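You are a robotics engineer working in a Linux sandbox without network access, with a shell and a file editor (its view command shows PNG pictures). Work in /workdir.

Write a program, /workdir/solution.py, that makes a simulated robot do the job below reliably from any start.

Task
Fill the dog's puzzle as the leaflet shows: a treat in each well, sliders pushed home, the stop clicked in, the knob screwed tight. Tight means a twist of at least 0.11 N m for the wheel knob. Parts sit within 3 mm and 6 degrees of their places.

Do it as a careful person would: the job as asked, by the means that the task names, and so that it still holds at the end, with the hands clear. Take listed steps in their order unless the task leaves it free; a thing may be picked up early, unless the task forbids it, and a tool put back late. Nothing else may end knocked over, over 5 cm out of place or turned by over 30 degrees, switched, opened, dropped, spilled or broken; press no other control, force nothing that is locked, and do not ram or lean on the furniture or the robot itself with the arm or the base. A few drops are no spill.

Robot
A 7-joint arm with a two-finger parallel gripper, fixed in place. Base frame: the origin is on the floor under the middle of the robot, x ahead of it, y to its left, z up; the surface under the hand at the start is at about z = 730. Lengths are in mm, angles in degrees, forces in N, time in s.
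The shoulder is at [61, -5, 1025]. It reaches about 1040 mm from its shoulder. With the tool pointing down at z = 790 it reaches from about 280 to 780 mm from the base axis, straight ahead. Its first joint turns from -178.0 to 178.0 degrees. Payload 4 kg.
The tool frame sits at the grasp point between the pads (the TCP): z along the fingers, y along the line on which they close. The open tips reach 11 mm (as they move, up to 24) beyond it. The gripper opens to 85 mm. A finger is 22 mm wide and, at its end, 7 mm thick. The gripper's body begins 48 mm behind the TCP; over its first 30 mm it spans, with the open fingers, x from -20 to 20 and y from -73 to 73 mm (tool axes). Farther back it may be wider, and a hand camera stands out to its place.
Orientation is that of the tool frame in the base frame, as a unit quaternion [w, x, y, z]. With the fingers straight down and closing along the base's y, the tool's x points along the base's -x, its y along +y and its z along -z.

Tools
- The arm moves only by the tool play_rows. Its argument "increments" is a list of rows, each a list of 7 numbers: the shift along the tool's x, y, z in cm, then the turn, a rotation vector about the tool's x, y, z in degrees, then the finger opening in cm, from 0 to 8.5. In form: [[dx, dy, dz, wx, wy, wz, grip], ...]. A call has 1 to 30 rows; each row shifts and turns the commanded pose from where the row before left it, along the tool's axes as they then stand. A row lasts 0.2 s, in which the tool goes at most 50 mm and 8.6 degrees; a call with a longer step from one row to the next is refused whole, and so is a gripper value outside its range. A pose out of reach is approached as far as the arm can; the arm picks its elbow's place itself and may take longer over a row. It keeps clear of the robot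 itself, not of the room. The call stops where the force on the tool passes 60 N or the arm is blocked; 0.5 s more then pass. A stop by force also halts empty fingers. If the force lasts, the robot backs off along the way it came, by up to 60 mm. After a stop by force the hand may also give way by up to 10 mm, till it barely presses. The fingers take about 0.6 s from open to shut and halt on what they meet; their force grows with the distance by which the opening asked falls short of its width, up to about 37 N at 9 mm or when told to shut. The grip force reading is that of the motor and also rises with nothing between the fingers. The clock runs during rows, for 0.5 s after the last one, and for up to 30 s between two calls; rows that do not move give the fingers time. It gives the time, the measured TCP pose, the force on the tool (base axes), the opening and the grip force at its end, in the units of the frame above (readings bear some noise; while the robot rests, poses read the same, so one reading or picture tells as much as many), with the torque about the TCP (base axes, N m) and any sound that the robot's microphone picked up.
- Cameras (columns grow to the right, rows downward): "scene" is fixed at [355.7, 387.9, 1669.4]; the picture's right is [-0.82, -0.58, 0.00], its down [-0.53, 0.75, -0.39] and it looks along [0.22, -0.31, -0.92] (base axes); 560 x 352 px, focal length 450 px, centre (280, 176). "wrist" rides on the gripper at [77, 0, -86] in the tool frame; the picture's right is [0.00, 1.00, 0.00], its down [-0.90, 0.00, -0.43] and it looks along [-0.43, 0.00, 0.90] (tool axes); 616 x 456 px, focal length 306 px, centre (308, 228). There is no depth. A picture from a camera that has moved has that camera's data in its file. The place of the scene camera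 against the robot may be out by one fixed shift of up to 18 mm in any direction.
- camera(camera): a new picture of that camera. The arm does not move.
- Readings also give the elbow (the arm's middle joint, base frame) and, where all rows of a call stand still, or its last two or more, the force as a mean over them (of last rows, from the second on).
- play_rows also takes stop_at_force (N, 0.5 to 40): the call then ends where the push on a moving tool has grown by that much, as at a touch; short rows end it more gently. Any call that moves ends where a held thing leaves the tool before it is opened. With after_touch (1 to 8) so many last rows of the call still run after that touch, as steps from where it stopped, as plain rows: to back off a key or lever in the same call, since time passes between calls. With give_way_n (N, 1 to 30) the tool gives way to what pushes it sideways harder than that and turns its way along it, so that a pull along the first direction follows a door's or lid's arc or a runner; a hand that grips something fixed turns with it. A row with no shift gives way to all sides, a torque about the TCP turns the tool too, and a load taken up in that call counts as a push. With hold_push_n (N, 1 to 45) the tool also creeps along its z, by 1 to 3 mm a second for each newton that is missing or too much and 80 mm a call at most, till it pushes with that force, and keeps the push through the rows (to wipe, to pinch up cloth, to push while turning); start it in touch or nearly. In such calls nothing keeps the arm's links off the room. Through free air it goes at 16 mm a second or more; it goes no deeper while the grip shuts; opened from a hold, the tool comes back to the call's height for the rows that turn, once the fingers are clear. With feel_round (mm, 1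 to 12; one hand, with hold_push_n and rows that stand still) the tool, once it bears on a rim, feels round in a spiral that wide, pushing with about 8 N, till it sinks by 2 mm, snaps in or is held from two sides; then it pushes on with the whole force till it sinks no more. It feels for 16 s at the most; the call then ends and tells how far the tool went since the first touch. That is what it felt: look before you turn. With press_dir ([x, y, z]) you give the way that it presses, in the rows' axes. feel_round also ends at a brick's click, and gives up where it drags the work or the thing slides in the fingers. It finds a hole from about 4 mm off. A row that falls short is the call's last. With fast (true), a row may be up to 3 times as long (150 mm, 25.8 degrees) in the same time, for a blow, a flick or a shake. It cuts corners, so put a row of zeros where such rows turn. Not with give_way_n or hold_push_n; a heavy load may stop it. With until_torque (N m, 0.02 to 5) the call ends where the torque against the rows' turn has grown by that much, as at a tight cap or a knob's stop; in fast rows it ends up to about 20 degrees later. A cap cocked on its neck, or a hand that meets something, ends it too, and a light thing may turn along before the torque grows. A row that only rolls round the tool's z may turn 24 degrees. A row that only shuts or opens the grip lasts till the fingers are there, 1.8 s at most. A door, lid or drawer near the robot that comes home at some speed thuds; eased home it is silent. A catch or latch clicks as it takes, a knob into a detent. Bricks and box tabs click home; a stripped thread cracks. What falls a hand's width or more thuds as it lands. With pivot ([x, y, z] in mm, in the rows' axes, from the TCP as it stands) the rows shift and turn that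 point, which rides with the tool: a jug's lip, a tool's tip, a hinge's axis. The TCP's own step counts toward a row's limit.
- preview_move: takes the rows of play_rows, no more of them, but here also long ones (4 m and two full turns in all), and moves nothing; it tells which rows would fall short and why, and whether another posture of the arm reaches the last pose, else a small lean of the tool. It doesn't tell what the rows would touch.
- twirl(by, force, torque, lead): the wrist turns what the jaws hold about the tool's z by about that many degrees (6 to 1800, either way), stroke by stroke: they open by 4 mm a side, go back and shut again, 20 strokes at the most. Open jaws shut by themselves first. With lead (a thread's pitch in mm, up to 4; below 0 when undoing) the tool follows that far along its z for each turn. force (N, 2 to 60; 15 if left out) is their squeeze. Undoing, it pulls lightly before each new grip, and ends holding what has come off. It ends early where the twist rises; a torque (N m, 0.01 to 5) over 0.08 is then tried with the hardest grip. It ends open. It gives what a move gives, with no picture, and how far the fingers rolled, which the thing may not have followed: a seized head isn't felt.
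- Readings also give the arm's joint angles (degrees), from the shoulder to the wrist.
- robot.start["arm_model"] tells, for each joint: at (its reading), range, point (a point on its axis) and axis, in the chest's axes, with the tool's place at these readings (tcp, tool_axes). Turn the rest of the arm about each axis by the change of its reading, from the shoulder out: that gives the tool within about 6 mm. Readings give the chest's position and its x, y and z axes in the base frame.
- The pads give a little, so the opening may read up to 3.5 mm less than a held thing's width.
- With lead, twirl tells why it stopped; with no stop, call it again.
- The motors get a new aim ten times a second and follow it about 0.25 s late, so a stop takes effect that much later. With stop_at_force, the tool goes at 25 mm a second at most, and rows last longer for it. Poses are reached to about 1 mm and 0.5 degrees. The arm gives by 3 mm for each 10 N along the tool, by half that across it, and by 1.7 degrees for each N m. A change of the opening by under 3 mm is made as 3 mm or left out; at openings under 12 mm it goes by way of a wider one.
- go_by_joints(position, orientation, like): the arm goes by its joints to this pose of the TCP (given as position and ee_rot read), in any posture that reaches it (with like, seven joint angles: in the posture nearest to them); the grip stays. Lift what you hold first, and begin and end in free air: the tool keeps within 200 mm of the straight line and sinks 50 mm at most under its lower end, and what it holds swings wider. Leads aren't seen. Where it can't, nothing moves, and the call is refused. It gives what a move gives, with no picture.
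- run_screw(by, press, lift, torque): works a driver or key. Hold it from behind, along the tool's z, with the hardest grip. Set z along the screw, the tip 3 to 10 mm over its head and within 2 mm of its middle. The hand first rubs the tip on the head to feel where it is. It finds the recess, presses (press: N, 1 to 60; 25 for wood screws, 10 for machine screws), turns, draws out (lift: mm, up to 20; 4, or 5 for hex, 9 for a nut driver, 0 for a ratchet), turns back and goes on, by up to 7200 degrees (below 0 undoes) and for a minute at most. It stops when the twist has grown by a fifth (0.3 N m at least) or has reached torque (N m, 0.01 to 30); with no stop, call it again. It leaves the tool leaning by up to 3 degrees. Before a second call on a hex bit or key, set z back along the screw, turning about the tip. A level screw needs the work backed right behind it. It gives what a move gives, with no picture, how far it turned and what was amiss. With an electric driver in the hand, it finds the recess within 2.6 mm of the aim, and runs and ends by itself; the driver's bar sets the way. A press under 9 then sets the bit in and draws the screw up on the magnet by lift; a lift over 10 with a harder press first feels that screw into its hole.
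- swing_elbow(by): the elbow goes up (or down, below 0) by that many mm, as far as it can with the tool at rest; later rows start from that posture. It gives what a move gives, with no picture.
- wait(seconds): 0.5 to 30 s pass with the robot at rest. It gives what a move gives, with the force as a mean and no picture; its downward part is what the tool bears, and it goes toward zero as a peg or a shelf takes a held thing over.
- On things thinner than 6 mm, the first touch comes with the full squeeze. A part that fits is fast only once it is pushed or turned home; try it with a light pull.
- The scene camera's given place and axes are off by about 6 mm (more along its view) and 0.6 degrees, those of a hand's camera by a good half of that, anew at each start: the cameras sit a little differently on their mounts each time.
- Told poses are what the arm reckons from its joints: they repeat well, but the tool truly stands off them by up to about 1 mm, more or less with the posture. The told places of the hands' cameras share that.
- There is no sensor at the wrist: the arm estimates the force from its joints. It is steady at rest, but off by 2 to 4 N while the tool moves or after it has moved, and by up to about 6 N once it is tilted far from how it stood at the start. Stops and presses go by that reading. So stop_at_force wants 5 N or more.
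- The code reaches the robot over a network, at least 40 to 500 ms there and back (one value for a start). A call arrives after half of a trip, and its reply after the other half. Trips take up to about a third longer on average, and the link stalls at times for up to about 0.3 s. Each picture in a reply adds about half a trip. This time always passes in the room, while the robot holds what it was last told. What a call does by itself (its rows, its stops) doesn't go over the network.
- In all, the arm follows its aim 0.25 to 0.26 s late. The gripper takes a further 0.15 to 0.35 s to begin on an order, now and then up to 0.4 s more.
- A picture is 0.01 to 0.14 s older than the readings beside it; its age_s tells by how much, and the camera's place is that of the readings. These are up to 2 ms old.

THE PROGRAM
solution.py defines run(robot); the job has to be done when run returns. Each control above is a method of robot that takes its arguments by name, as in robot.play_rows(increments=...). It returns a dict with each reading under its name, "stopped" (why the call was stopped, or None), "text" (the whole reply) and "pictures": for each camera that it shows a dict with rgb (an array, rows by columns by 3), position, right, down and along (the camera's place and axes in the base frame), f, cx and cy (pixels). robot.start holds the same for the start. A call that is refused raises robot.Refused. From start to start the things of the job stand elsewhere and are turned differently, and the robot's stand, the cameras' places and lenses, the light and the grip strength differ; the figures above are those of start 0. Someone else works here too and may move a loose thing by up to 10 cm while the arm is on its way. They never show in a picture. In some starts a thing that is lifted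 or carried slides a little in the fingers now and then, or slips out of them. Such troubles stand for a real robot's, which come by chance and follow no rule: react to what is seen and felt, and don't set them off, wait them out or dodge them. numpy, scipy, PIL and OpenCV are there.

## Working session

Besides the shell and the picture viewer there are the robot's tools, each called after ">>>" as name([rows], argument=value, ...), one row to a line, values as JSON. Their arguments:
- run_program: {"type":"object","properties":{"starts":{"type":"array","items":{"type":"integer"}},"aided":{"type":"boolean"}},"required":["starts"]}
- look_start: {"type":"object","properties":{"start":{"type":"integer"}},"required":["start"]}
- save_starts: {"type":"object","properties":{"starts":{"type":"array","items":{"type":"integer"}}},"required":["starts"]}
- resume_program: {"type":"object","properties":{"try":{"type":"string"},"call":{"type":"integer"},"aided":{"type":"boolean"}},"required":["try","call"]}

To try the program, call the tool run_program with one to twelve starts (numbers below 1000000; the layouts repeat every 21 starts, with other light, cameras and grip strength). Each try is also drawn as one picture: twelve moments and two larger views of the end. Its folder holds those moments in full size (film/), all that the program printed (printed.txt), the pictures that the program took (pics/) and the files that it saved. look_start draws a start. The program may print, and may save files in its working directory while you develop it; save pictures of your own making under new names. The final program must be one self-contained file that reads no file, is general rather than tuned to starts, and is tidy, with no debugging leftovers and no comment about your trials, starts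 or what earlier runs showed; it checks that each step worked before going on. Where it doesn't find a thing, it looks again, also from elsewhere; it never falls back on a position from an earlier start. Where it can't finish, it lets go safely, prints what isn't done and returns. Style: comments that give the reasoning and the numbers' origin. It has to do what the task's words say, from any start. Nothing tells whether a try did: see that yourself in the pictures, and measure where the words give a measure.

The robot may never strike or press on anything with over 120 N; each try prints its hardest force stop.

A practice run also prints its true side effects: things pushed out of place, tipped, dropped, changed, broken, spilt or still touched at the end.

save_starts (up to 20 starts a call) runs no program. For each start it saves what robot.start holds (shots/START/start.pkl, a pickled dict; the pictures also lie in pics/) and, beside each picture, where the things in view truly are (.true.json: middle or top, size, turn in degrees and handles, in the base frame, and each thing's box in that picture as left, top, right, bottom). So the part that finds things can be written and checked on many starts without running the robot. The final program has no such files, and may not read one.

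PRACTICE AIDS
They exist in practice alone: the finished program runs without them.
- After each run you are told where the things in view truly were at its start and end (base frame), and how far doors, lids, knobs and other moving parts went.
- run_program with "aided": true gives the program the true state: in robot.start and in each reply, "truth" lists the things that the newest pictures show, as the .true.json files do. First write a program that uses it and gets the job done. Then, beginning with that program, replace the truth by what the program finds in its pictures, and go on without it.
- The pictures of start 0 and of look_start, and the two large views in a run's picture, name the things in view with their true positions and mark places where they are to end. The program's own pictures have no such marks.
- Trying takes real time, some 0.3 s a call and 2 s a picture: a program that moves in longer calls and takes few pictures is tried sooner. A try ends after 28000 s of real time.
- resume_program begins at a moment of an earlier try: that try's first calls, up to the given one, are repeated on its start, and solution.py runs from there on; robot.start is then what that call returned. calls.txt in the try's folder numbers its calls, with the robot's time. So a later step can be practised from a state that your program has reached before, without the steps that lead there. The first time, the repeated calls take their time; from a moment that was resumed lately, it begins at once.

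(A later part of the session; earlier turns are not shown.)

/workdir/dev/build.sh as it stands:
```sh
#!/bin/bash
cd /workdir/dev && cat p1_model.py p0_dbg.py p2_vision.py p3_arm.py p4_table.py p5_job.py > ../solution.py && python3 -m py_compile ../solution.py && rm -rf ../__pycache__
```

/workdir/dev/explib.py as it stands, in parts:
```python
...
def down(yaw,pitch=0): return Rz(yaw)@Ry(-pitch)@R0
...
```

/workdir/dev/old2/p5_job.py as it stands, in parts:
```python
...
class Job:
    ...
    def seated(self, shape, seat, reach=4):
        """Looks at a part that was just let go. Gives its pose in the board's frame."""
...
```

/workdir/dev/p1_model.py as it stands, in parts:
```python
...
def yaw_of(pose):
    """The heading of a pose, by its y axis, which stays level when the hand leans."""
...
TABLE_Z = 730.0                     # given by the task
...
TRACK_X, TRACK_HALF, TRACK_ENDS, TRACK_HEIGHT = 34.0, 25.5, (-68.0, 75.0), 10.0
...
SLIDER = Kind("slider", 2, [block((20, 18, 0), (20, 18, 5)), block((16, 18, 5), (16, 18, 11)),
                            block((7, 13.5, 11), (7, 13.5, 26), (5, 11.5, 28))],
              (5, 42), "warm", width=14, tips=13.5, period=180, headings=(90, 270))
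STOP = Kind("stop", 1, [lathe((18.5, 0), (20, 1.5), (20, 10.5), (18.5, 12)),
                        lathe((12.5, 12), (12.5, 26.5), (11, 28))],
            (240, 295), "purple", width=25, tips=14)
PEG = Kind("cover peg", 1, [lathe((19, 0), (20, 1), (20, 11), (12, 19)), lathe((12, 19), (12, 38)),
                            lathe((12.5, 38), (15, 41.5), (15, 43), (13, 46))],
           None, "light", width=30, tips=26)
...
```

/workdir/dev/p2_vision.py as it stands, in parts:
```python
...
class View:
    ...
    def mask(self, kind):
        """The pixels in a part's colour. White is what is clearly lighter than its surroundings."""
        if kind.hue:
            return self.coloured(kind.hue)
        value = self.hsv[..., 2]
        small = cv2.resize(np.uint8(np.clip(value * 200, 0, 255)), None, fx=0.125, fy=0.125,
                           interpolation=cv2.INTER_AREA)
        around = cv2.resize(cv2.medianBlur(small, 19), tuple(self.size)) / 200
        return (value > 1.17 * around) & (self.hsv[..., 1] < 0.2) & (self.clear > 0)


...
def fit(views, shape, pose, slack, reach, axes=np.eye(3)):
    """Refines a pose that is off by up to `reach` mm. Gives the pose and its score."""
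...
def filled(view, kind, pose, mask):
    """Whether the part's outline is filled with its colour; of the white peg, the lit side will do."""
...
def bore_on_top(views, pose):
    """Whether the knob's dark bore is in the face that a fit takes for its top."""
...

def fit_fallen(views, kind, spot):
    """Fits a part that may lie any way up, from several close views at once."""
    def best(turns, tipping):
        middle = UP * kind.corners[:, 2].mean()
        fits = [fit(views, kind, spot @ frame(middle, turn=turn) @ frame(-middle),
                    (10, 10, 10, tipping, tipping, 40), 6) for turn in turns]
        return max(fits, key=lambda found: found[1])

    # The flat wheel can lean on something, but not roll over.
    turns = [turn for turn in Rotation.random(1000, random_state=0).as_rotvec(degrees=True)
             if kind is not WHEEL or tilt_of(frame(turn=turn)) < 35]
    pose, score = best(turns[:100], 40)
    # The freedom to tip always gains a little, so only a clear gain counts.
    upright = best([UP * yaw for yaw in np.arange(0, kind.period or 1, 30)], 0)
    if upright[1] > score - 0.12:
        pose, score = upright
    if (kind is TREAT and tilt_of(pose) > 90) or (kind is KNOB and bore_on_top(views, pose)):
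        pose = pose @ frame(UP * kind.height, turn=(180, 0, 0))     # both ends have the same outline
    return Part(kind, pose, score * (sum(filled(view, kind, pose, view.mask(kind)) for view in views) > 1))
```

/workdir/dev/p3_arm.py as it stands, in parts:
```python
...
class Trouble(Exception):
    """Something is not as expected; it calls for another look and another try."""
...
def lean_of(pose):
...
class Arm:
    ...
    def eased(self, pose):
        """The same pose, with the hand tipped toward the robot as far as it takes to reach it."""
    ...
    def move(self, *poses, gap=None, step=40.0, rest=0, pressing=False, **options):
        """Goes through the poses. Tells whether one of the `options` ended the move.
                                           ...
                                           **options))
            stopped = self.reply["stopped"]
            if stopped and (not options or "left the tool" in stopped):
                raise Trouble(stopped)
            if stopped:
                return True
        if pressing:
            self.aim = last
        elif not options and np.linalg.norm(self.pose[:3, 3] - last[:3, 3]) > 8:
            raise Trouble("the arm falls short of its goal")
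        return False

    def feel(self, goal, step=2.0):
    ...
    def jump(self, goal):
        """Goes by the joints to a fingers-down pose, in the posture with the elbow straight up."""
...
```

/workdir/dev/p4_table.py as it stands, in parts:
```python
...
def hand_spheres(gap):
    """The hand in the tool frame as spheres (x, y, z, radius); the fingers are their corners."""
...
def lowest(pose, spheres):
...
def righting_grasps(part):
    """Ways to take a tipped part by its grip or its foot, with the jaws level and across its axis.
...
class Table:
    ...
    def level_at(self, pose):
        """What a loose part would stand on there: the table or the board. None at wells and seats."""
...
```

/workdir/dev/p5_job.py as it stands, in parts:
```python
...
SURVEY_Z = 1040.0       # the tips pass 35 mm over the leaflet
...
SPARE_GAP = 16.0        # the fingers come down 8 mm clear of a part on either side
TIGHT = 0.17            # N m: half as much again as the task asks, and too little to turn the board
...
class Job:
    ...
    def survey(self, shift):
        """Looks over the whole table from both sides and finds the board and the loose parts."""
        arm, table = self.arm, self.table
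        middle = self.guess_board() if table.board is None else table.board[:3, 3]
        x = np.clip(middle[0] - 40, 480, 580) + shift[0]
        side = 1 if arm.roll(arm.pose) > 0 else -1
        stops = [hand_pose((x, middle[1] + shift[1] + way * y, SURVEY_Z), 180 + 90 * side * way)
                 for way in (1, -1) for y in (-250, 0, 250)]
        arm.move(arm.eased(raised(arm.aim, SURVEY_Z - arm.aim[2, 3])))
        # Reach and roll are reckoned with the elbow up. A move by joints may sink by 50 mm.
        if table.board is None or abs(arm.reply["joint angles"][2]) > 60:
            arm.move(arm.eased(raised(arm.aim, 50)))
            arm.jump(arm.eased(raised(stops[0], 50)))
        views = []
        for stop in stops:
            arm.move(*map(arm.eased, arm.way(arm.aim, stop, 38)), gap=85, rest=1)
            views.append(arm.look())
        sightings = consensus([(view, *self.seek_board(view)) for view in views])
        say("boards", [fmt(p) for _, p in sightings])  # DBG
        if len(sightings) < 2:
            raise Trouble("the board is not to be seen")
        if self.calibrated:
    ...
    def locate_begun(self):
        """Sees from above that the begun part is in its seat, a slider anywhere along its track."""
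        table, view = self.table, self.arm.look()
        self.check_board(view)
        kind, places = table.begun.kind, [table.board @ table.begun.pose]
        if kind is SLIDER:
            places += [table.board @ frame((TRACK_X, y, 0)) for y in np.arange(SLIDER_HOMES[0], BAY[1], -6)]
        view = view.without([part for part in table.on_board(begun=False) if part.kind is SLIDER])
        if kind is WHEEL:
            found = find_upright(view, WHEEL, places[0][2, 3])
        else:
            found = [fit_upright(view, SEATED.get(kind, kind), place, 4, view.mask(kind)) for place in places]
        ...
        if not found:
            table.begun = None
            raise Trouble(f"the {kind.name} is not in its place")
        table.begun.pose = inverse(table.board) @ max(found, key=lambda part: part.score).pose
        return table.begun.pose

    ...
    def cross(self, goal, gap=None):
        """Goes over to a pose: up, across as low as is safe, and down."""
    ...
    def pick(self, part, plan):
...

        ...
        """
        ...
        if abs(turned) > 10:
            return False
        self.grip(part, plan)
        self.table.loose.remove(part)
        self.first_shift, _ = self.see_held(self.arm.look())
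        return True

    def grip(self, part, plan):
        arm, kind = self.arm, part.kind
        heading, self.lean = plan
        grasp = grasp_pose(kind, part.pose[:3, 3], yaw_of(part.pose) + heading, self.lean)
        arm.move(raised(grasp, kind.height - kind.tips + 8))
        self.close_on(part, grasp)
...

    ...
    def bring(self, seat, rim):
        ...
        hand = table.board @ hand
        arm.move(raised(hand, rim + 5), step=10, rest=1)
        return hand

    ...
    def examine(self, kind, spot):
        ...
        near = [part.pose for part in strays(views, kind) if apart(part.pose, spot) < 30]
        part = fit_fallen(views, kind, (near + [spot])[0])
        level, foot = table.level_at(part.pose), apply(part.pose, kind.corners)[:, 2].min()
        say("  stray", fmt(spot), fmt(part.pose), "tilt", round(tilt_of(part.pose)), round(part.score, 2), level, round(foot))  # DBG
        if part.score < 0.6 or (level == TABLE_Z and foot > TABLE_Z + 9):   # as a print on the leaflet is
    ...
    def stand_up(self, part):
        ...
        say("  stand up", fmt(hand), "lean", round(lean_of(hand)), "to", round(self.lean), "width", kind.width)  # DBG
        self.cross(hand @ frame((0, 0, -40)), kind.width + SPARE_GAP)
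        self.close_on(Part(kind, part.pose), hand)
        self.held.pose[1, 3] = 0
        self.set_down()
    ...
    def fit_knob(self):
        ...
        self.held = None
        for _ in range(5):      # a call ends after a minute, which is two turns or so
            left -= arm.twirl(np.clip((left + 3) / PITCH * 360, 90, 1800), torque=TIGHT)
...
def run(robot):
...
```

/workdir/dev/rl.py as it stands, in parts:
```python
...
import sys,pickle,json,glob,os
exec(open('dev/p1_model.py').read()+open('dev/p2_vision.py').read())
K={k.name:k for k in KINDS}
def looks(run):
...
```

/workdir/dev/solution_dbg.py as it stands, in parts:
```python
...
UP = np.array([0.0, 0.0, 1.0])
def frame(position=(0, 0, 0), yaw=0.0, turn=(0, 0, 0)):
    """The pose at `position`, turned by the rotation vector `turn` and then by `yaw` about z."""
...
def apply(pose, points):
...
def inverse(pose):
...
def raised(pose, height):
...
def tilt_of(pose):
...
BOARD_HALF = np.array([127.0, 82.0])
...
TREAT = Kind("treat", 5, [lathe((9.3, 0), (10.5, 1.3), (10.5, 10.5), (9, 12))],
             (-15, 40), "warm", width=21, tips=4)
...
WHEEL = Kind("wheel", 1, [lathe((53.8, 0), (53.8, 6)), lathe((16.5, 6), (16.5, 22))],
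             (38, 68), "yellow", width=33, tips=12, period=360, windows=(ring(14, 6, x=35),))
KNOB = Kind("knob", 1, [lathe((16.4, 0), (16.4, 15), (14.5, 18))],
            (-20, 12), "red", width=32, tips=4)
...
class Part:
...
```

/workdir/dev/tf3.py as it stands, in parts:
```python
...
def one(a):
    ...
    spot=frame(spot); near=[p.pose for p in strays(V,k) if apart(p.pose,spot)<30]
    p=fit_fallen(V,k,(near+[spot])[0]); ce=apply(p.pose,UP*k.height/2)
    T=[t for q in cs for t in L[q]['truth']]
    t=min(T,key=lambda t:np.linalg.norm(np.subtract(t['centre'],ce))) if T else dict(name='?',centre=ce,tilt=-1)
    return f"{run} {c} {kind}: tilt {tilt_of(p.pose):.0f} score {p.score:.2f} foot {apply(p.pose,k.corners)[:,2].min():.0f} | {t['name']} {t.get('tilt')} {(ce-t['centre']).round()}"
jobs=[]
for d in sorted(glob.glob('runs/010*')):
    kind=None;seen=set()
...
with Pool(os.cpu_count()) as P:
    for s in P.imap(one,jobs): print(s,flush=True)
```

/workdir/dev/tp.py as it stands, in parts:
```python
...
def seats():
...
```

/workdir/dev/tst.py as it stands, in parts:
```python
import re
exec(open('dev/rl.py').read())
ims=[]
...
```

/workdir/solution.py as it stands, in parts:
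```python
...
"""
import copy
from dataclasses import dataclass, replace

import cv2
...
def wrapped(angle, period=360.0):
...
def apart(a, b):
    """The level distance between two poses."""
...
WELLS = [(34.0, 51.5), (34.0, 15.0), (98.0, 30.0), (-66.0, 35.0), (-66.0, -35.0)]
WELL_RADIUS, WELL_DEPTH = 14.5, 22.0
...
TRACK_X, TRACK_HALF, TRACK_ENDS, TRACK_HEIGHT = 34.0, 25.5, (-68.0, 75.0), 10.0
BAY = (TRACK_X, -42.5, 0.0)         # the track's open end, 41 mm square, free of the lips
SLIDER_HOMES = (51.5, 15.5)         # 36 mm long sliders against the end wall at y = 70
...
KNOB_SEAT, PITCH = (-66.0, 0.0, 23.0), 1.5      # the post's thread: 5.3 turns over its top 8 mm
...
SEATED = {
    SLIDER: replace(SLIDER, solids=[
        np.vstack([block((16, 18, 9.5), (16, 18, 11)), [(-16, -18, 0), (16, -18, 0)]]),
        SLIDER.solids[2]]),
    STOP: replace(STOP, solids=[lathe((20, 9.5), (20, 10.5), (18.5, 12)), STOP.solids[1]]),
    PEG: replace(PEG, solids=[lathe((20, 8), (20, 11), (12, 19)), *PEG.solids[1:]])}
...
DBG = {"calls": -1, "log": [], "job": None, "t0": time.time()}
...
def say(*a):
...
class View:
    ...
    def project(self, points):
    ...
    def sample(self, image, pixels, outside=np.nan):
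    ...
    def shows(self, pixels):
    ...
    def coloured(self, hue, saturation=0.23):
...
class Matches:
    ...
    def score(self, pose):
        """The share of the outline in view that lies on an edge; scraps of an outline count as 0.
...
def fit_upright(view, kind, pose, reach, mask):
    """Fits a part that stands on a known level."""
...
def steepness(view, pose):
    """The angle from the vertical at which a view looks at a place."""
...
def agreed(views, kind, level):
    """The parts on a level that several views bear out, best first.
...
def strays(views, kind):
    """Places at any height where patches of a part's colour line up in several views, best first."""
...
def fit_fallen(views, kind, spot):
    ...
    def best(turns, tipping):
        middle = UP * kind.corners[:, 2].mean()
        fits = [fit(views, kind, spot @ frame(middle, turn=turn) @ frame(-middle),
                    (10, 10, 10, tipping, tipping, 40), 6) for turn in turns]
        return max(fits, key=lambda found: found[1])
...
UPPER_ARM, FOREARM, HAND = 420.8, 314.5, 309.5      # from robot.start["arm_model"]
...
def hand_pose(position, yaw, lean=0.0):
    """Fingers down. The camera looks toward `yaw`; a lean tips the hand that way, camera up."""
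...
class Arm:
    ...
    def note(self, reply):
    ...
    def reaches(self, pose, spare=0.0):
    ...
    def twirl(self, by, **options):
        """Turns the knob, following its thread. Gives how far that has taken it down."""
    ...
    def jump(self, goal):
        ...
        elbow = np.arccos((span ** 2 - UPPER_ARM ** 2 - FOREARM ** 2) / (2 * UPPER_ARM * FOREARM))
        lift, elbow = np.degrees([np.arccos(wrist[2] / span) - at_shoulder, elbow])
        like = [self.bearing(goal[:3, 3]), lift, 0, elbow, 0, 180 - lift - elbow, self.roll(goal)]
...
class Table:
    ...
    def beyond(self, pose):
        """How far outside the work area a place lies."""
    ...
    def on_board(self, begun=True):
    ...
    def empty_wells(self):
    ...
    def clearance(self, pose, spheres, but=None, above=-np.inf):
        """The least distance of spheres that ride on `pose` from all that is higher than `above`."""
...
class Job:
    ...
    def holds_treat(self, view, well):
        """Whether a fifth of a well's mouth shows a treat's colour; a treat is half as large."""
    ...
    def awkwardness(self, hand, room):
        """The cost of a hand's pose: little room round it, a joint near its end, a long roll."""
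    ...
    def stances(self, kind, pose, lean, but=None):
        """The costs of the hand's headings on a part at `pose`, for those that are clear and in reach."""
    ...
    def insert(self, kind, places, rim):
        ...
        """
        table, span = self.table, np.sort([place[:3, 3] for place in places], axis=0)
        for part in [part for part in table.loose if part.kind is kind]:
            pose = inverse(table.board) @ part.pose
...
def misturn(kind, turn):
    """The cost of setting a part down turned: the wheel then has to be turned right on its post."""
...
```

View /workdir/v/a.png

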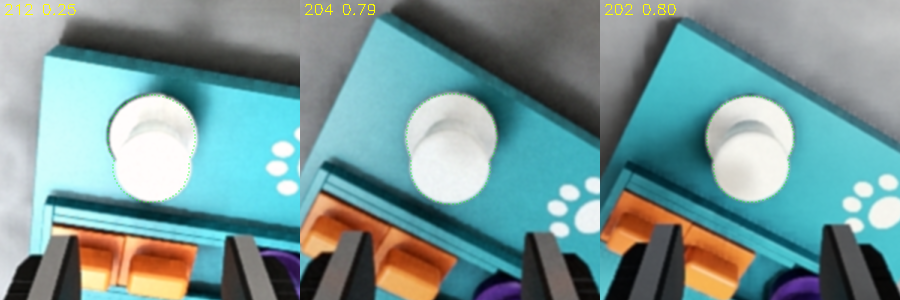

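```bash
cd /workdir; python3 - <<'E'
def sub(f,a,b):
    s=open(f).read(); assert s.count(a)==1,(f,a[:60],s.count(a)); open(f,'w').write(s.replace(a,b))
A='dev/p3_arm.py'; V='dev/p2_vision.py'; T='dev/p4_table.py'; J='dev/p5_job.py'
sub(V,'''White is what is clearly lighter than its surroundings."""''','''White is lighter than its surroundings, or all but full."""''')
sub(V,"(value > 1.17 * around)","(value > np.minimum(1.17 * around, 0.93))")
sub(A,"""        elif not options and np.linalg.norm(self.pose[:3, 3] - last[:3, 3]) > 8:
            raise Trouble("the arm falls short of its goal")
        return False
""",'''        return False

    def line_up(self, goal, **pace):
        """Goes to the pose from which a part is approached. It is usually reached to 2 mm."""
        self.move(goal, **pace)
        if np.linalg.norm(self.pose[:3, 3] - goal[:3, 3]) > 5:
            raise Trouble("the arm falls short of its goal")
''')
sub(J,"arm.move(raised(grasp, kind.height - kind.tips + 8))","arm.line_up(raised(grasp, kind.height - kind.tips + 8))")
sub(J,"arm.move(raised(hand, rim + 5), step=10, rest=1)","arm.line_up(raised(hand, rim + 5), step=10, rest=1)")
sub(J,"""        self.cross(hand @ frame((0, 0, -40)), kind.width + SPARE_GAP)
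""","""        self.cross(hand @ frame((0, 0, -40)), kind.width + SPARE_GAP)
        self.arm.line_up(hand @ frame((0, 0, -35)))
""")
sub(J,"""        arm.move(arm.eased(raised(arm.aim, SURVEY_Z - arm.aim[2, 3])))
        # Reach and roll are reckoned with the elbow up. A move by joints may sink by 50 mm.
        if table.board is None or abs(arm.reply["joint angles"][2]) > 60:
            arm.move(arm.eased(raised(arm.aim, 50)))
            arm.jump(arm.eased(raised(stops[0], 50)))
""","""        # Reach and roll are reckoned with the elbow up. A move by joints may sink by 50 mm.
        arm.move(*(arm.eased(raised(arm.aim, z - arm.aim[2, 3])) for z in (SURVEY_Z, SURVEY_Z + 50)))
        arm.jump(arm.eased(raised(stops[0], 50)))
""")
s=open(V).read(); s=s[:s.index('def fit_fallen')]+'''def fit_fallen(views, kind, spot, level):
    """Fits a part that may lie any way up, from several close views at once.

    From above, a stop on its head looks like one that floats upright. So fits that rest on the
    level rank higher, and so do upright ones, as the freedom to tip always gains a little.
    """
    def rank(part):
        floating = abs(apply(part.pose, kind.corners)[:, 2].min() - level)
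        return part.score - 0.02 * np.clip(floating, 2, 15) + 0.12 * (tilt_of(part.pose) < 0.1)

    # The flat wheel can lean on something, but not roll over.
    starts = [(turn, 40) for turn in Rotation.random(1000, random_state=0).as_rotvec(degrees=True)
              if kind is not WHEEL or tilt_of(frame(turn=turn)) < 35][:100]
    for yaw in np.arange(0, kind.period or 1, 30):
        starts.append((UP * yaw, 0))
        starts += [(180 * apply(frame(yaw=yaw / 2), (1, 0, 0)), 0)] * (kind is not WHEEL)
    middle = UP * kind.corners[:, 2].mean()
    part = max((Part(kind, *fit(views, kind, spot @ frame(middle, turn=turn) @ frame(-middle),
                                (10, 10, 10, tipping, tipping, 40), 6)) for turn, tipping in starts), key=rank)
    if (kind is TREAT and tilt_of(part.pose) > 90) or (kind is KNOB and bore_on_top(views, part.pose)):
        part.pose = part.pose @ frame(UP * kind.height, turn=(180, 0, 0))   # its ends look alike
    part.score *= sum(filled(view, kind, part.pose, view.mask(kind)) for view in views) > 1
    return part
'''
open(V,'w').write(s)
sub(J,"""        part = fit_fallen(views, kind, (near + [spot])[0])
        level, foot = table.level_at(part.pose), apply(part.pose, kind.corners)[:, 2].min()
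""","""        spot = (near + [spot])[0]
        part = fit_fallen(views, kind, spot, table.level_at(spot) or table.board[2, 3])
        level, foot = table.level_at(part.pose), apply(part.pose, kind.corners)[:, 2].min()
""")
s=open('dev/tf3.py').read()
s=s.replace("p=fit_fallen(V,k,(near+[spot])[0]);","spot=(near+[spot])[0]; lv=730 if (abs((inverse(r['board'])@spot)[:2,3])>BOARD_HALF).any() else 760; p=fit_fallen(V,k,spot,lv);").replace("glob.glob('runs/010*')","glob.glob('runs/012*')+glob.glob('runs/010_start10*')")
s=s.replace('''return f"{run} {c} {kind}: tilt {tilt_of(p.pose):.0f} score {p.score:.2f} foot {apply(p.pose,k.corners)[:,2].min():.0f} | {t['name']} {t.get('tilt')} {(ce-t['centre']).round()}"''',
'''return f"{run[1:3]}_{run[-3:]} {c} {kind[-4:]} {tilt_of(p.pose):.0f}/{t.get('tilt')} s{p.score:.2f} z{apply(p.pose,k.corners)[:,2].min():.0f} e{np.linalg.norm(ce-t['centre']):.0f}"''').replace("print(s,flush=True)","print(s,end=' | ',flush=True)")
open('dev/tf3.py','w').write(s)
E
dev/build.sh; time OMP_NUM_THREADS=1 python3 dev/tf3.py
```

```text
10_101 108  peg 101/99 s0.72 z730 e1 | 10_101 132  peg 101/99 s0.69 z730 e1 | 10_101 377 heel 21/21 s1.00 z730 e1 | 10_102 106  peg 100/99 s0.86 z730 e1 | 10_102 189 stop 114/114 s1.00 z729 e1 | 10_103 108 heel 20/20 s0.99 z729 e1 | 10_103 248  peg 0/0 s0.73 z773 e19 | 10_104 57 heel 19/19 s1.00 z730 e0 | 10_104 197 reat 0/0 s0.99 z731 e1 | 10_107 60  peg 100/99 s0.88 z730 e1 | 12_212 90 reat 0/0 s0.98 z731 e1 | 12_212 245  peg 0/0 s0.93 z761 e1 | 12_212 286  peg 0/0 s0.97 z753 e1 | 12_212 329 heel 0/0 s0.99 z730 e1 | 12_212 380 knob 0/12 s0.93 z763 e0 | 12_213 169 stop 114/114 s1.00 z730 e1 | 12_213 204 stop 0/0 s1.00 z730 e0 | 12_213 258  peg 101/99 s0.79 z730 e1 | 12_213 293  peg 0/0 s0.96 z731 e1 | 12_213 382 knob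 180/180 s0.93 z733 e3 | 12_213 415 knob 180/180 s0.92 z733 e3 | 12_213 483 knob 0/0 s0.96 z730 e1 | 12_214 135 ider 99/117 s0.00 z736 e50 | 12_214 144 ider 119/117 s0.92 z729 e1 | 12_214 172 ider 120/121 s1.00 z731 e1 | 12_214 276 stop 0/0 s0.98 z731 e1 | 12_214 345 heel 19/18 s0.99 z729 e0 | 12_214 378 heel 0/0 s0.98 z730 e1 | 12_215 90 reat 0/0 s0.98 z761 e1 | 12_215 227 stop 0/0 s0.99 z730 e1 | 12_215 296 heel 0/0 s1.00 z730 e1 | 12_216 135 ider 16/19 s0.77 z762 e3 | 12_216 168 ider 0/0 s1.00 z731 e1 | 12_216 267 stop 166/180 s1.00 z729 e2 | 12_216 294 stop 169/180 s1.00 z728 e1 | 12_217 135 ider 0/0 s0.93 z732 e2 | 12_217 266 heel 18/18 s0.98 z729 e1 | 12_217 299 heel 0/0 s0.98 z730 e1 | 12_217 350 knob 0/0 s0.94 z731 e1 | 12_218 90 reat 0/0 s0.93 z761 e2 | 12_218 204 stop 27/0 s0.89 z761 e4 | 12_218 289 knob 180/180 s0.94 z733 e3 | 12_218 323 knob 85/86 s0.93 z728 e2 | 12_219 135 ider 0/0 s0.98 z731 e1 | 12_219 223  peg 0/0 s0.94 z732 e2 | 12_219 273 heel 0/0 s0.98 z730 e1 | 12_220 136 ider 0/0 s0.99 z732 e2 | 12_220 166 ider 0/0 s1.00 z731 e2 | 12_220 275 heel 18/17 s1.00 z730 e1 | 12_220 308 heel 0/0 s1.00 z730 e0 | 12_220 359 knob 0/0 s0.87 z762 e2 | 12_221 137 ider 0/0 s1.00 z731 e1 | 12_221 236 stop 171/180 s0.84 z760 e2 | 
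real	1m9.819s
user	2m16.904s
sys	0m0.899s
```

```bash
cd /workdir; python3 - <<'E'
def sub(f,a,b):
    s=open(f).read(); assert s.count(a)==1,(f,a[:60],s.count(a)); open(f,'w').write(s.replace(a,b))
V='dev/p2_vision.py'; J='dev/p5_job.py'
sub(V,"def fit_fallen(views, kind, spot, level):","def fit_fallen(views, kind, spot, levels):")
sub(V,"""So fits that rest on the
    level rank higher, and so do upright ones, as the freedom to tip always gains a little.""","""So fits that rest on one of
    the `levels` rank higher, and so do plumb ones, as the freedom to tip always gains a little.""")
sub(V,"""        floating = abs(apply(part.pose, kind.corners)[:, 2].min() - level)
        return part.score - 0.02 * np.clip(floating, 2, 15) + 0.12 * (tilt_of(part.pose) < 0.1)
""","""        floating = min(abs(apply(part.pose, kind.corners)[:, 2].min() - level) for level in levels)
        return part.score - 0.02 * np.clip(floating, 2, 15) + 0.12 * (abs(part.pose[2, 2]) > 0.9999)
""")
sub(J,"""        part = fit_fallen(views, kind, spot, table.level_at(spot) or table.board[2, 3])
""","""        tops = [table.board[2, 3], table.board[2, 3] + TRACK_HEIGHT]
        part = fit_fallen(views, kind, spot, [TABLE_Z] if table.level_at(spot) == TABLE_Z else tops)
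""")
sub('dev/tf3.py',"lv=730 if","lv=[730] if"); sub('dev/tf3.py',"else 760;","else [760,770];")
sub('dev/tf3.py',"+glob.glob('runs/010_start10*')","")
E
dev/build.sh; OMP_NUM_THREADS=1 python3 dev/tf3.py | tr '|' '\n' | awk '{split($4,a,"/"); d=a[1]-a[2]; if (d>4||d<-4||$3=="stop") printf "%s |", $0}'; echo
cat > dev/tr.py <<'E'
exec(open('dev/p1_model.py').read()+open('dev/p2_vision.py').read()+open('dev/p3_arm.py').read()+open('dev/p4_table.py').read())
for kind in (STOP,KNOB,PEG,SLIDER):
    p=Part(kind,frame((600,0,730+kind.height),20,(180,0,0)))
    print(kind.name,[(round(k.width),round(yaw_of(h)),round(lean_of(h)),round(u),round(lowest(h,hand_spheres(k.width+16))-730)) for k,h,u in righting_grasps(p)][:8:3])
E
python3 dev/tr.py
```

```text
 12_212 380 knob 0/12 s0.95 z760 e3  | 12_213 169 stop 114/114 s1.00 z730 e1  | 12_213 204 stop 0/0 s1.00 z730 e0  | 12_214 135 ider 99/117 s0.00 z736 e50  | 12_214 276 stop 0/0 s0.98 z731 e1  | 12_215 227 stop 0/0 s0.99 z730 e1  | 12_216 135 ider 0/19 s0.65 z771 e6  | 12_216 267 stop 180/180 s1.00 z730 e1  | 12_216 294 stop 180/180 s1.00 z730 e0  | 12_218 204 stop 0/0 s0.92 z770 e0  | 12_221 236 stop 180/180 s0.82 z760 e1  |
stop [(40, -70, -20, -200, 17), (40, -70, 10, -170, 19), (40, -70, 40, -140, 14)]
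knob [(33, -70, -20, -200, 7), (33, -70, 10, -170, 8), (33, -70, 40, -140, 4)]
cover peg [(40, -70, -20, -200, 35), (40, -70, 10, -170, 37), (40, -70, 40, -140, 32)]
slider [(40, -70, -20, -200, 17), (40, -70, 10, -170, 19), (40, -70, 40, -140, 14)]
```

```bash
cd /workdir; grep -n "PROBE" -A8 dev/old2/p5_job.py 2>/dev/null | sed -n 1,30p | cut -c1-140; for s in 101 102 103 104 105 106 107 108 109 111 112; do echo -n "$s: "; grep -o "fingers rolled: [-0-9.]*\|heard: [a-z]*" runs/009_start$s/log.txt | sed 's/fingers rolled: //' | tr '\n' ' '; echo; done; grep -h -o "heard: [a-z ,]*" runs/011*/log.txt | sort | uniq -c
```

```text
443:            arm.move(raised(arm.pose, -HOVER)); arm.note(self.robot.twirl(by=20, force=20, torque=torque, lead=1.25)); self.let_go(0); s
444-
445-    def recover(self):
446-        arm = self.arm
447-        arm.move(rest=2)
448-        arm.look()  # DBG
449-        if self.held and arm.width > self.held.kind.width - 4:
450-            self.set_down()
451-        else:
101: heard: snap 960.0 720.0 219.0 2.0 2.0 1.0 
102: heard: snap 800.0 710.0 399.0 2.0 2.0 2.0 
103: heard: snap 780.0 720.0 399.0 2.0 2.0 1.0 
104: heard: snap 870.0 720.0 296.0 2.0 1.0 2.0 
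105: heard: snap 910.0 720.0 271.0 2.0 2.0 0.0 
106: heard: snap 780.0 730.0 383.0 2.0 2.0 7.0 
107: heard: snap 1000.0 720.0 180.0 2.0 2.0 20.0 
108: heard: snap 940.0 720.0 245.0 2.0 2.0 2.0 
109: heard: snap 790.0 720.0 399.0 2.0 2.0 2.0 
111: heard: snap 830.0 720.0 451.0 2.0 2.0 20.0 
112: heard: snap 800.0 720.0 373.0 2.0 1.0 2.0 
     12 heard: snap
```

```bash
cd /workdir; sed -n 441,443p dev/old2/p5_job.py | cut -c1-200; python3 - <<'E'
exec(open('dev/rl.py').read())
L=looks('012_start219'); print([t for t in L[max(L)]['truth'] if 'knob' in t['name']])
def sub(f,a,b):
    s=open(f).read(); assert s.count(a)==1,(f,a[:60],s.count(a)); open(f,'w').write(s.replace(a,b))
J='dev/p5_job.py'
s=open(J).read(); a=s.index("        for _ in range(5):      # a call ends"); b=s.index("            table.begun = None\n            raise Trouble(\"the knob does not take")
s=s[:a]+'''        for _ in range(6):      # a call ends after a minute, which is two turns or so
            sunk = arm.twirl(np.clip((left + 3) / PITCH * 360, 90, 1800), torque=TIGHT)
            left, risen = left - sunk, "torque asked for" in (arm.reply["stopped"] or "")
            say("  twirled", round(left, 1), arm.reply["stopped"])  # DBG
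            # The count of turns is good to 0.3 mm. A rise before the end has to come twice to count.
            if (risen and (left < 0.5 or sunk < 0.05)) or left < -2.5:
                break
        table.begun.pose[2, 3] = KNOB_SEAT[2] + max(left, 0)
        if not risen:
'''+s[b:]
open(J,'w').write(s)
E
dev/build.sh; awk 'length>100' solution.py | grep -v DBG | wc -l;  awk 'length>104' solution.py | grep -v "# DBG" | cut -c1-130; python3 -m pyflakes --version; python3 -m pycodestyle --version
```

```text
            raise Trouble("the knob is not tight")
        for torque in (0.24, 0.32, 0.45):  # DBG
            arm.move(raised(arm.pose, -HOVER)); arm.note(self.robot.twirl(by=20, force=20, torque=torque, lead=1.25)); self.let_go(0); say("PROBE", torque); self.check_board(arm.look())  # DBG
[{'name': 'wheel knob', 'centre': [561.0, 76.0, 792.0], 'size': [32.0, 32.0, 18.0], 'yaw': 62.0, 'tilt': 0, 'foot_top_z': [783.0, 801.0]}]
54
    skip = ("time", "position", "ee_rot", "contact_force", "torque", "grip_width", "finger_force", "joint angles", "elbow", "chest
    extra = [l[:230] for l in reply["text"].split("\n") if l.split(":")[0] not in skip and not l.startswith("stopped in row") and 
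    line = f"    #{DBG['calls']} R{time.time()-DBG['t0']:.0f} t{reply['time']} {reply['position']} y{yaw_of(arm.pose):.1f} l{lean_
        rec.update(board=t.board, held=job.held and (job.held.kind.name, job.held.pose), loose=[(p.kind.name, p.pose) for p in t.l
    return pose, float(np.average([m.score(pose) for m in matches], weights=[m.sought + 1 for m in matches]))
                                (10, 10, 10, tipping, tipping, 40), 6)) for turn, tipping in starts), key=rank)
        taken = [self.board @ frame((*well, 0)) for well in WELLS] + [part.pose for part in self.on_board()]
        _, _, stats, centres = cv2.connectedComponentsWithStats(np.uint8(view.coloured((170, 195), 0.4)))
            parts = [part for level in (TABLE_Z, table.board[2, 3]) for part in agreed(views, kind, level)
            places += [table.board @ frame((TRACK_X, y, 0)) for y in np.arange(SLIDER_HOMES[0], BAY[1], -6)]
            found = [fit_upright(view, SEATED.get(kind, kind), place, 4, view.mask(kind)) for place in places]
            while self.table.clearance(raised(pose, rise), spheres) < margin and pose[2, 3] + rise < SURVEY_Z:
        """The costs of the hand's headings on a part at `pose`, for those that are clear and in reach."""
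        for stray in [part for part in strays(self.leftovers, kind) if table.beyond(part.pose) < 80][:3]:
        """Looks at a spot from three sides. Tells whether a part stands there, and notes it as loose."""
        if part.score < 0.6 or (level == TABLE_Z and foot > TABLE_Z + 9):   # as a print on the leaflet is
            if room > 0.5 and lowest(hand, spheres) > TABLE_Z + 1 and self.arm.reaches(raised(hand, 40)):
                cost = (self.awkwardness(hand, room) + abs(lean_of(hand)) + 1.5 * abs(lean) + 4 * kind.width
            if not table.begun and np.linalg.norm(pose[:3, 3] - np.clip(pose[:3, 3], span[0], span[-1])) < 4:
python3.13: No module named pyflakes
python3.13: No module named pycodestyle
```

```bash
cd /workdir; cat > dev/final.sh <<'E'
#!/bin/bash
cd /workdir/dev && cat p1_model.py p2_vision.py p3_arm.py p4_table.py p5_job.py | grep -v '# DBG$' > ../solution.py && python3 -m py_compile ../solution.py && rm -rf ../__pycache__
E
chmod +x dev/final.sh; for f in dev/p[1-5]_*.py; do awk -v f=${f:4:2} 'length>100 && !/# DBG$/ {print f":"NR": "$0}' $f; done
```

```text
p1:70:     return np.array([(sx * a, sy * b, z) for a, b, z in profile for sx in (-1, 1) for sy in (-1, 1)],
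p2:103:         return within & (self.hsv[..., 1] > saturation) & (self.hsv[..., 2] > 0.08) & (self.clear > 0)
p2:106:         """The pixels in a part's colour. White is lighter than its surroundings, or all but full."""
p2:113:         return (value > np.minimum(1.17 * around, 0.93)) & (self.hsv[..., 1] < 0.2) & (self.clear > 0)
p2:172:     falls = np.nan_to_num(values[:, :-2] - values[:, 2:]) * view.sample(view.clear, lines, 0)[:, 1:-1]
p2:175:     if shape.tint == "warm":        # gloss draws edges within a slider: they have orange beyond them
p2:181:     shift = np.clip(0.25 * (before - after) / np.minimum(before - 2 * peak + after, -1e-6), -0.5, 0.5)
p2:227:     return pose, float(np.average([m.score(pose) for m in matches], weights=[m.sought + 1 for m in matches]))
p2:298:     """Whether the part's outline is filled with its colour; of the white peg, the lit side will do."""
p2:369:             chances = sum(steepness(other, part.pose) < 45 and other.shows(other.project(outline)).all()
p2:377:     """Places at any height where patches of a part's colour line up in several views, best first."""
p2:382:             misses = [min((apart(spot, other) for other in each), default=np.inf) for each in patches]
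p2:417:                                 (10, 10, 10, tipping, tipping, 40), 6)) for turn, tipping in starts), key=rank)
p2:418:     if (kind is TREAT and tilt_of(part.pose) > 90) or (kind is KNOB and bore_on_top(views, part.pose)):
p3:44:         self.heard += "".join(line for line in reply["text"].splitlines() if line.startswith("heard"))
p3:86:             poses.append(hand_pose(position, yaw, lean_of(start) * (1 - share) + lean_of(goal) * share))
p3:130:         self.note(self.robot.twirl(by=float(by), force=20, lead=float(np.sign(by) * PITCH), **options))
p3:138:         at_shoulder = np.arccos((UPPER_ARM ** 2 + span ** 2 - FOREARM ** 2) / (2 * UPPER_ARM * span))
p4:10:     edges = [(11, half, tip), (11, half + 7, tip), (9, half + 15, tip - 5), (9, half + 15, tip - 20),
p4:43:             # The pads bear 6 mm from their tips, with their corners no nearer to the foot than usual.
p4:88:         """What a loose part would stand on there: the table or the board. None at wells and seats."""
p4:92:         taken = [self.board @ frame((*well, 0)) for well in WELLS] + [part.pose for part in self.on_board()]
p4:106:         """The least distance of spheres that ride on `pose` from all that is higher than `above`."""
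p5:20:         self.leftovers = []         # the last survey's views, less the known parts; none when in doubt
p5:34:         _, _, stats, centres = cv2.connectedComponentsWithStats(np.uint8(view.coloured((170, 195), 0.4)))
p5:59:         arm.move(*(arm.eased(raised(arm.aim, z - arm.aim[2, 3])) for z in (SURVEY_Z, SURVEY_Z + 50)))
p5:76:             parts = [part for level in (TABLE_Z, table.board[2, 3]) for part in agreed(views, kind, level)
p5:115:         known = [part for part in self.table.loose + self.table.on_board() if part.kind is not WHEEL]
p5:142:         sight = apply(self.held.pose, UP * kind.height / 2) - (inverse(view.tool) @ view.camera)[:3, 3]
p5:166:             places += [table.board @ frame((TRACK_X, y, 0)) for y in np.arange(SLIDER_HOMES[0], BAY[1], -6)]
p5:171:             found = [fit_upright(view, SEATED.get(kind, kind), place, 4, view.mask(kind)) for place in places]
p5:195:             while self.table.clearance(raised(pose, rise), spheres) < margin and pose[2, 3] + rise < SURVEY_Z:
p5:199:         poses = [arm.eased(raised(pose, height - pose[2, 3])) for pose, height in zip(poses, heights)]
p5:211:         """The costs of the hand's headings on a part at `pose`, for those that are clear and in reach."""
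p5:231:             there = [self.stances(kind, self.table.board @ place, lean) for place in places] or [{0: 0}]
p5:233:                 options += [(cost + penalty + onward + misturn(kind, other - heading), heading, lean)
p5:281:         turned = wrapped(yaw_of(near[0].pose) - yaw_of(part.pose), kind.period) if kind.period else 0
p5:312:         """The hand's best pose with the held part in a seat, which is given in the board's frame."""
p5:325:         """Carries the part to just over the `rim` of its seat. Gives the hand's pose with it seated."""
p5:395:             table.fitted += [Part(TREAT, frame((*well, -WELL_DEPTH))) for well in table.empty_wells()
p5:400:         for stray in [part for part in strays(self.leftovers, kind) if table.beyond(part.pose) < 80][:3]:
p5:405:         """Looks at a spot from three sides. Tells whether a part stands there, and notes it as loose."""
p5:413:         if part.score < 0.6 or (level == TABLE_Z and foot > TABLE_Z + 9):   # as a print on the leaflet is
p5:433:             if room > 0.5 and lowest(hand, spheres) > TABLE_Z + 1 and self.arm.reaches(raised(hand, 40)):
p5:434:                 cost = (self.awkwardness(hand, room) + abs(lean_of(hand)) + 1.5 * abs(lean) + 4 * kind.width
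p5:469:         """Leaves the hand on a part in the first of its places, or on one that is past that already.
p5:476:             if not table.begun and np.linalg.norm(pose[:3, 3] - np.clip(pose[:3, 3], span[0], span[-1])) < 4:
p5:494:         """Lets go of the begun part and sees that it is home, and turned right where that matters."""
p5:504:         """The fingers don't fit into a well, so they let go 2 mm over its rim, or over the track's."""
p5:571:         """Screws the knob down. It is tight when the twist rises at the thread's end, not before."""
p5:580:             # The count of turns is good to 0.3 mm. A rise before the end has to come twice to count.
p5:604:     steps += [(STOP, job.fit_stop), (PEG, job.fit_peg), (WHEEL, job.fit_wheel), (KNOB, job.fit_knob)]
```

```bash
cd /workdir; cp dev/p[1-5]_*.py dev/old3/; python3 - <<'E'
import glob
F={f[4:6]:f for f in glob.glob('dev/p[1-5]_*.py')}
R={
'p1:70':'''    return np.array([(sx * a, sy * b, float(z))
                     for a, b, z in profile for sx in (-1, 1) for sy in (-1, 1)])''','p1:71':None,
'p2:103':'''        vivid = (self.hsv[..., 1] > saturation) & (self.hsv[..., 2] > 0.08)
        return within & vivid & (self.clear > 0)''',
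'p2:106':'''        """The pixels in a part's colour. White is lighter than what is round it, or glaring."""''',
'p2:113':'''        light = value > np.minimum(1.17 * around, 0.93)
        return light & (self.hsv[..., 1] < 0.2) & (self.clear > 0)''',
'p2:172':'''    falls = np.nan_to_num(values[:, :-2] - values[:, 2:])
    falls *= view.sample(view.clear, lines, 0)[:, 1:-1]''',
'p2:175':'''    if shape.tint == "warm":        # gloss draws edges within a slider, with orange beyond them''',
'p2:181':'''    bend = np.minimum(before - 2 * peak + after, -1e-6)     # a parabola's top lies between samples
    shift = np.clip(0.25 * (before - after) / bend, -0.5, 0.5)''',
'p2:227':'''    scores, weights = [m.score(pose) for m in matches], [m.sought + 1 for m in matches]
    return pose, float(np.average(scores, weights=weights))''',
'p2:298':'''    """Whether a part's outline is filled with its colour; of the peg, the lit side will do."""''',
'p2:369':'''            chances = sum(steepness(other, part.pose) < 45
                          and other.shows(other.project(outline)).all() for other in views)''','p2:370':None,
'p2:377':'''    """Places at any height where patches of a part's colour line up in the views, best first."""''',
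'p2:382':'''            misses = [min(apart(spot, other) for other in each) for each in patches if each]''',
'p2:416':'''    fits = [fit(views, kind, spot @ frame(middle, turn=turn) @ frame(-middle),
                (10, 10, 10, tipping, tipping, 40), 6) for turn, tipping in starts]''',
'p2:417':'''    part = max((Part(kind, *found) for found in fits), key=rank)''',
'p2:418':'''    if (tilt_of(part.pose) > 90 if kind is TREAT else kind is KNOB and bore_on_top(views, part.pose)):''',
'p3:44':'''        self.heard += "".join(line for line in reply["text"].split("\\n") if line[:5] == "heard")''',
'p3:86':'''            lean = lean_of(start) * (1 - share) + lean_of(goal) * share
            poses.append(hand_pose(position, yaw, lean))''',
'p3:130':'''        lead = float(np.sign(by) * PITCH)
        self.note(self.robot.twirl(by=float(by), force=20, lead=lead, **options))''',
'p3:138':'''        opening = np.arccos((UPPER_ARM ** 2 + span ** 2 - FOREARM ** 2) / (2 * UPPER_ARM * span))''',
'p4:10':'''    edges = [(11, half, tip), (11, half + 7, tip), (9, half + 15, tip - 5),
             (9, half + 15, tip - 20), (20, half + 22, tip - 36), (20, 63 + 0.12 * gap, -48)]''','p4:11':None,
'p4:43':'''            # The pads bear 6 mm from their tips; their corners keep their usual way from the foot.''',
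'p4:88':'''        """What a loose part would stand on there: table or board. None at wells and seats."""''',
'p4:92':'''        taken = [self.board @ frame((*well, 0)) for well in WELLS]
        taken += [part.pose for part in self.on_board()]''',
'p4:106':'''        """The least distance of spheres that ride on `pose` from all that stands over `above`."""''',
'p5:20':'''        self.leftovers = []         # the last survey's views less the known parts; none if in doubt''',
'p5:34':'''        teal = np.uint8(view.coloured((170, 195), 0.4))
        _, _, stats, centres = cv2.connectedComponentsWithStats(teal)''',
'p5:59':'''        arm.move(*(arm.eased(raised(arm.aim, SURVEY_Z + more - arm.aim[2, 3])) for more in (0, 50)))''',
'p5:60':'''        with suppress(self.robot.Refused):
            arm.jump(arm.eased(raised(stops[0], 50)))''',
'p5:76':'''            parts = [part for level in (TABLE_Z, table.board[2, 3])
                     for part in agreed(views, kind, level) if table.level_at(part.pose) == level]''','p5:77':None,
'p5:115':'''        parts = self.table.loose + self.table.on_board()
        known = [part for part in parts if part.kind is not WHEEL]''',
'p5:142':'''        camera = (inverse(view.tool) @ view.camera)[:3, 3]
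        sight = apply(self.held.pose, UP * kind.height / 2) - camera''',
'p5:166':'''            places += [table.board @ frame((TRACK_X, y, 0))
                       for y in np.arange(SLIDER_HOMES[0], BAY[1], -6)]''',
'p5:171':'''            found = [fit_upright(view, SEATED.get(kind, kind), place, 4, view.mask(kind))
                     for place in places]''',
'p5:195':'''            while (self.table.clearance(raised(pose, rise), spheres) < margin
                   and pose[2, 3] + rise < SURVEY_Z):''',
'p5:199':'''        poses = [arm.eased(raised(pose, z - pose[2, 3])) for pose, z in zip(poses, heights)]''',
'p5:211':'''        """The costs of those headings of the hand on a part that are clear and in reach."""''',
'p5:231':'''            there = [self.stances(kind, self.table.board @ place, lean) for place in places]
            there = there or [{0: 0}]''',
'p5:233':'''                options += [(cost + penalty + more + misturn(kind, other - heading), heading, lean)
                            for other, more in there[0].items() if other in there[-1]]''','p5:234':None,
'p5:281':'''        turned = kind.period and wrapped(yaw_of(near[0].pose) - yaw_of(part.pose), kind.period)''',
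'p5:312':'''        """The hand's best pose with the held part in a seat, given in the board's frame."""''',
'p5:325':'''        """Carries the part to just over its seat's `rim`. Gives the hand's pose with it seated."""''',
'p5:395':'''            for well in table.empty_wells():
                if sum(self.holds_treat(view, well) for view in views) > 1:
                    table.fitted.append(Part(TREAT, frame((*well, -WELL_DEPTH))))''','p5:396':None,
'p5:400':'''        near = [part for part in strays(self.leftovers, kind) if table.beyond(part.pose) < 80]
        for stray in near[:3]:''',
'p5:405':'''        """Looks at a spot from three sides. If a part stands there, it is noted as loose."""''',
'p5:413':'''        # A print on the leaflet, or the top of some other thing, is too high over the table.
        if part.score < 0.6 or (level == TABLE_Z and foot > TABLE_Z + 9):''',
'p5:433':'''            clear = room > 0.5 and lowest(hand, spheres) > TABLE_Z + 1
            if clear and self.arm.reaches(raised(hand, 40)):''',
'p5:434':'''                left = abs(upright - lean)
                cost = (self.awkwardness(hand, room) + abs(lean_of(hand)) + 1.5 * abs(lean)
                        + 4 * kind.width + 2 * left + 20 * max(left - 30, 0))''','p5:435':None,
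'p5:469':'''        """Leaves the hand on a part in the first of its places, or on one that is past that.''',
'p5:476':'''            if not table.begun and np.linalg.norm(pose[:3, 3] - np.clip(pose[:3, 3], *span)) < 4:''',
'p5:494':'''        """Lets go of the begun part and sees that it is home, the wheel also turned right."""''',
'p5:504':'''        """The fingers don't fit into a well, so they let go 2 mm over its rim or the track's."""''',
'p5:571':'''        """Screws the knob down. It is tight when the twist rises at the thread's end."""''',
'p5:580':'''            # The count of turns is good to 0.3 mm. A rise before the end has to come twice.''',
'p5:604':'''    steps += [(STOP, job.fit_stop), (PEG, job.fit_peg),
              (WHEEL, job.fit_wheel), (KNOB, job.fit_knob)]''',
}
for k,f in F.items():
    out=[]
    for n,l in enumerate(open(f).read().split('\n'),1):
        key=f'{k}:{n}'
        if key in R:
            if R[key] is None: print('dropped',key,l.strip()[:90])
            else: out.append(R[key])
        else: out.append(l)
    open(f,'w').write('\n'.join(out))
def sub(f,a,b):
    f=F[f]; s=open(f).read(); assert s.count(a)==1,(f,a[:60],s.count(a)); open(f,'w').write(s.replace(a,b))
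sub('p1',"import copy\n","import copy\nfrom contextlib import suppress\n")
sub('p3',"- at_shoulder,","- opening,")
sub('p2',"""    if (tilt_of(part.pose) > 90 if kind is TREAT else kind is KNOB and bore_on_top(views, part.pose)):
        part.pose = part.pose @ frame(UP * kind.height, turn=(180, 0, 0))   # its ends look alike
""","""    # The two ends of a treat are alike; those of the knob differ by its bore alone.
    if kind is TREAT and part.pose[2, 2] < 0 or kind is KNOB and bore_on_top(views, part.pose):
        part.pose = part.pose @ frame(UP * kind.height, turn=(180, 0, 0))
""")
sub('p5',"""        table, span = self.table, np.sort([place[:3, 3] for place in places], axis=0)
""","""        table, span = self.table, np.sort([places[0][:3, 3], places[-1][:3, 3]], axis=0)
""")
E
dev/final.sh; awk 'length>100{print NR": "$0}' solution.py; grep -n "say(\|DBG\|dif(\|fmt(\|dbg_" solution.py; wc solution.py
python3 - <<'E'
import ast,builtins
src=open('/workdir/solution.py').read(); t=ast.parse(src)
import re
# unused locals and top-level names, undefined names
top={n.name for n in t.body if isinstance(n,(ast.FunctionDef,ast.ClassDef))}|{x.id for n in t.body if isinstance(n,ast.Assign) for x in ast.walk(n) if isinstance(x,ast.Name) and isinstance(x.ctx,ast.Store)}|{a.asname or a.name for n in t.body if isinstance(n,(ast.Import,ast.ImportFrom)) for a in n.names}
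loads={x.id for x in ast.walk(t) if isinstance(x,ast.Name) and isinstance(x.ctx,ast.Load)}
print('unused top',top-loads)
attrs={x.attr for x in ast.walk(t) if isinstance(x,ast.Attribute) and isinstance(x.ctx,ast.Load)}
print('unused attrs',{x.attr for x in ast.walk(t) if isinstance(x,ast.Attribute) and isinstance(x.ctx,ast.Store)}-attrs)
print('unused methods',{f.name for c in t.body if isinstance(c,ast.ClassDef) for f in c.body if isinstance(f,ast.FunctionDef)}-attrs)
fs=[n for n in t.body if isinstance(n,ast.FunctionDef)]+[f for c in t.body if isinstance(c,ast.ClassDef) for f in c.body if isinstance(f,ast.FunctionDef)]
for f in fs:
    st={x.id for x in ast.walk(f) if isinstance(x,ast.Name) and isinstance(x.ctx,ast.Store)}|{a.arg for a in ast.walk(f) if isinstance(a,ast.arg)}|{h.name for h in ast.walk(f) if isinstance(h,(ast.ExceptHandler,ast.FunctionDef)) and h is not f}
    ld={x.id for x in ast.walk(f) if isinstance(x,ast.Name) and isinstance(x.ctx,ast.Load)}
    if st-ld-{'_','self'}: print(f.name,'unused',st-ld-{'_','self'})
    if ld-st-top-set(dir(builtins)): print(f.name,'undefined',ld-st-top-set(dir(builtins)))
E
```

```text
dropped p1:71 float)
dropped p4:11 (20, half + 22, tip - 36), (20, 63 + 0.12 * gap, -48)]
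dropped p2:370 for other in views)
dropped p5:77 if table.level_at(part.pose) == level]
dropped p5:234 for other, onward in there[0].items() if other in there[-1]]
dropped p5:396 if sum(self.holds_treat(view, well) for view in views) > 1]
dropped p5:435 + 2 * abs(upright - lean) + 20 * max(abs(upright - lean) - 30, 0))
 1515  9278 74843 solution.py
unused top {'run'}
unused attrs set()
unused methods {'__post_init__', '__init__'}
```

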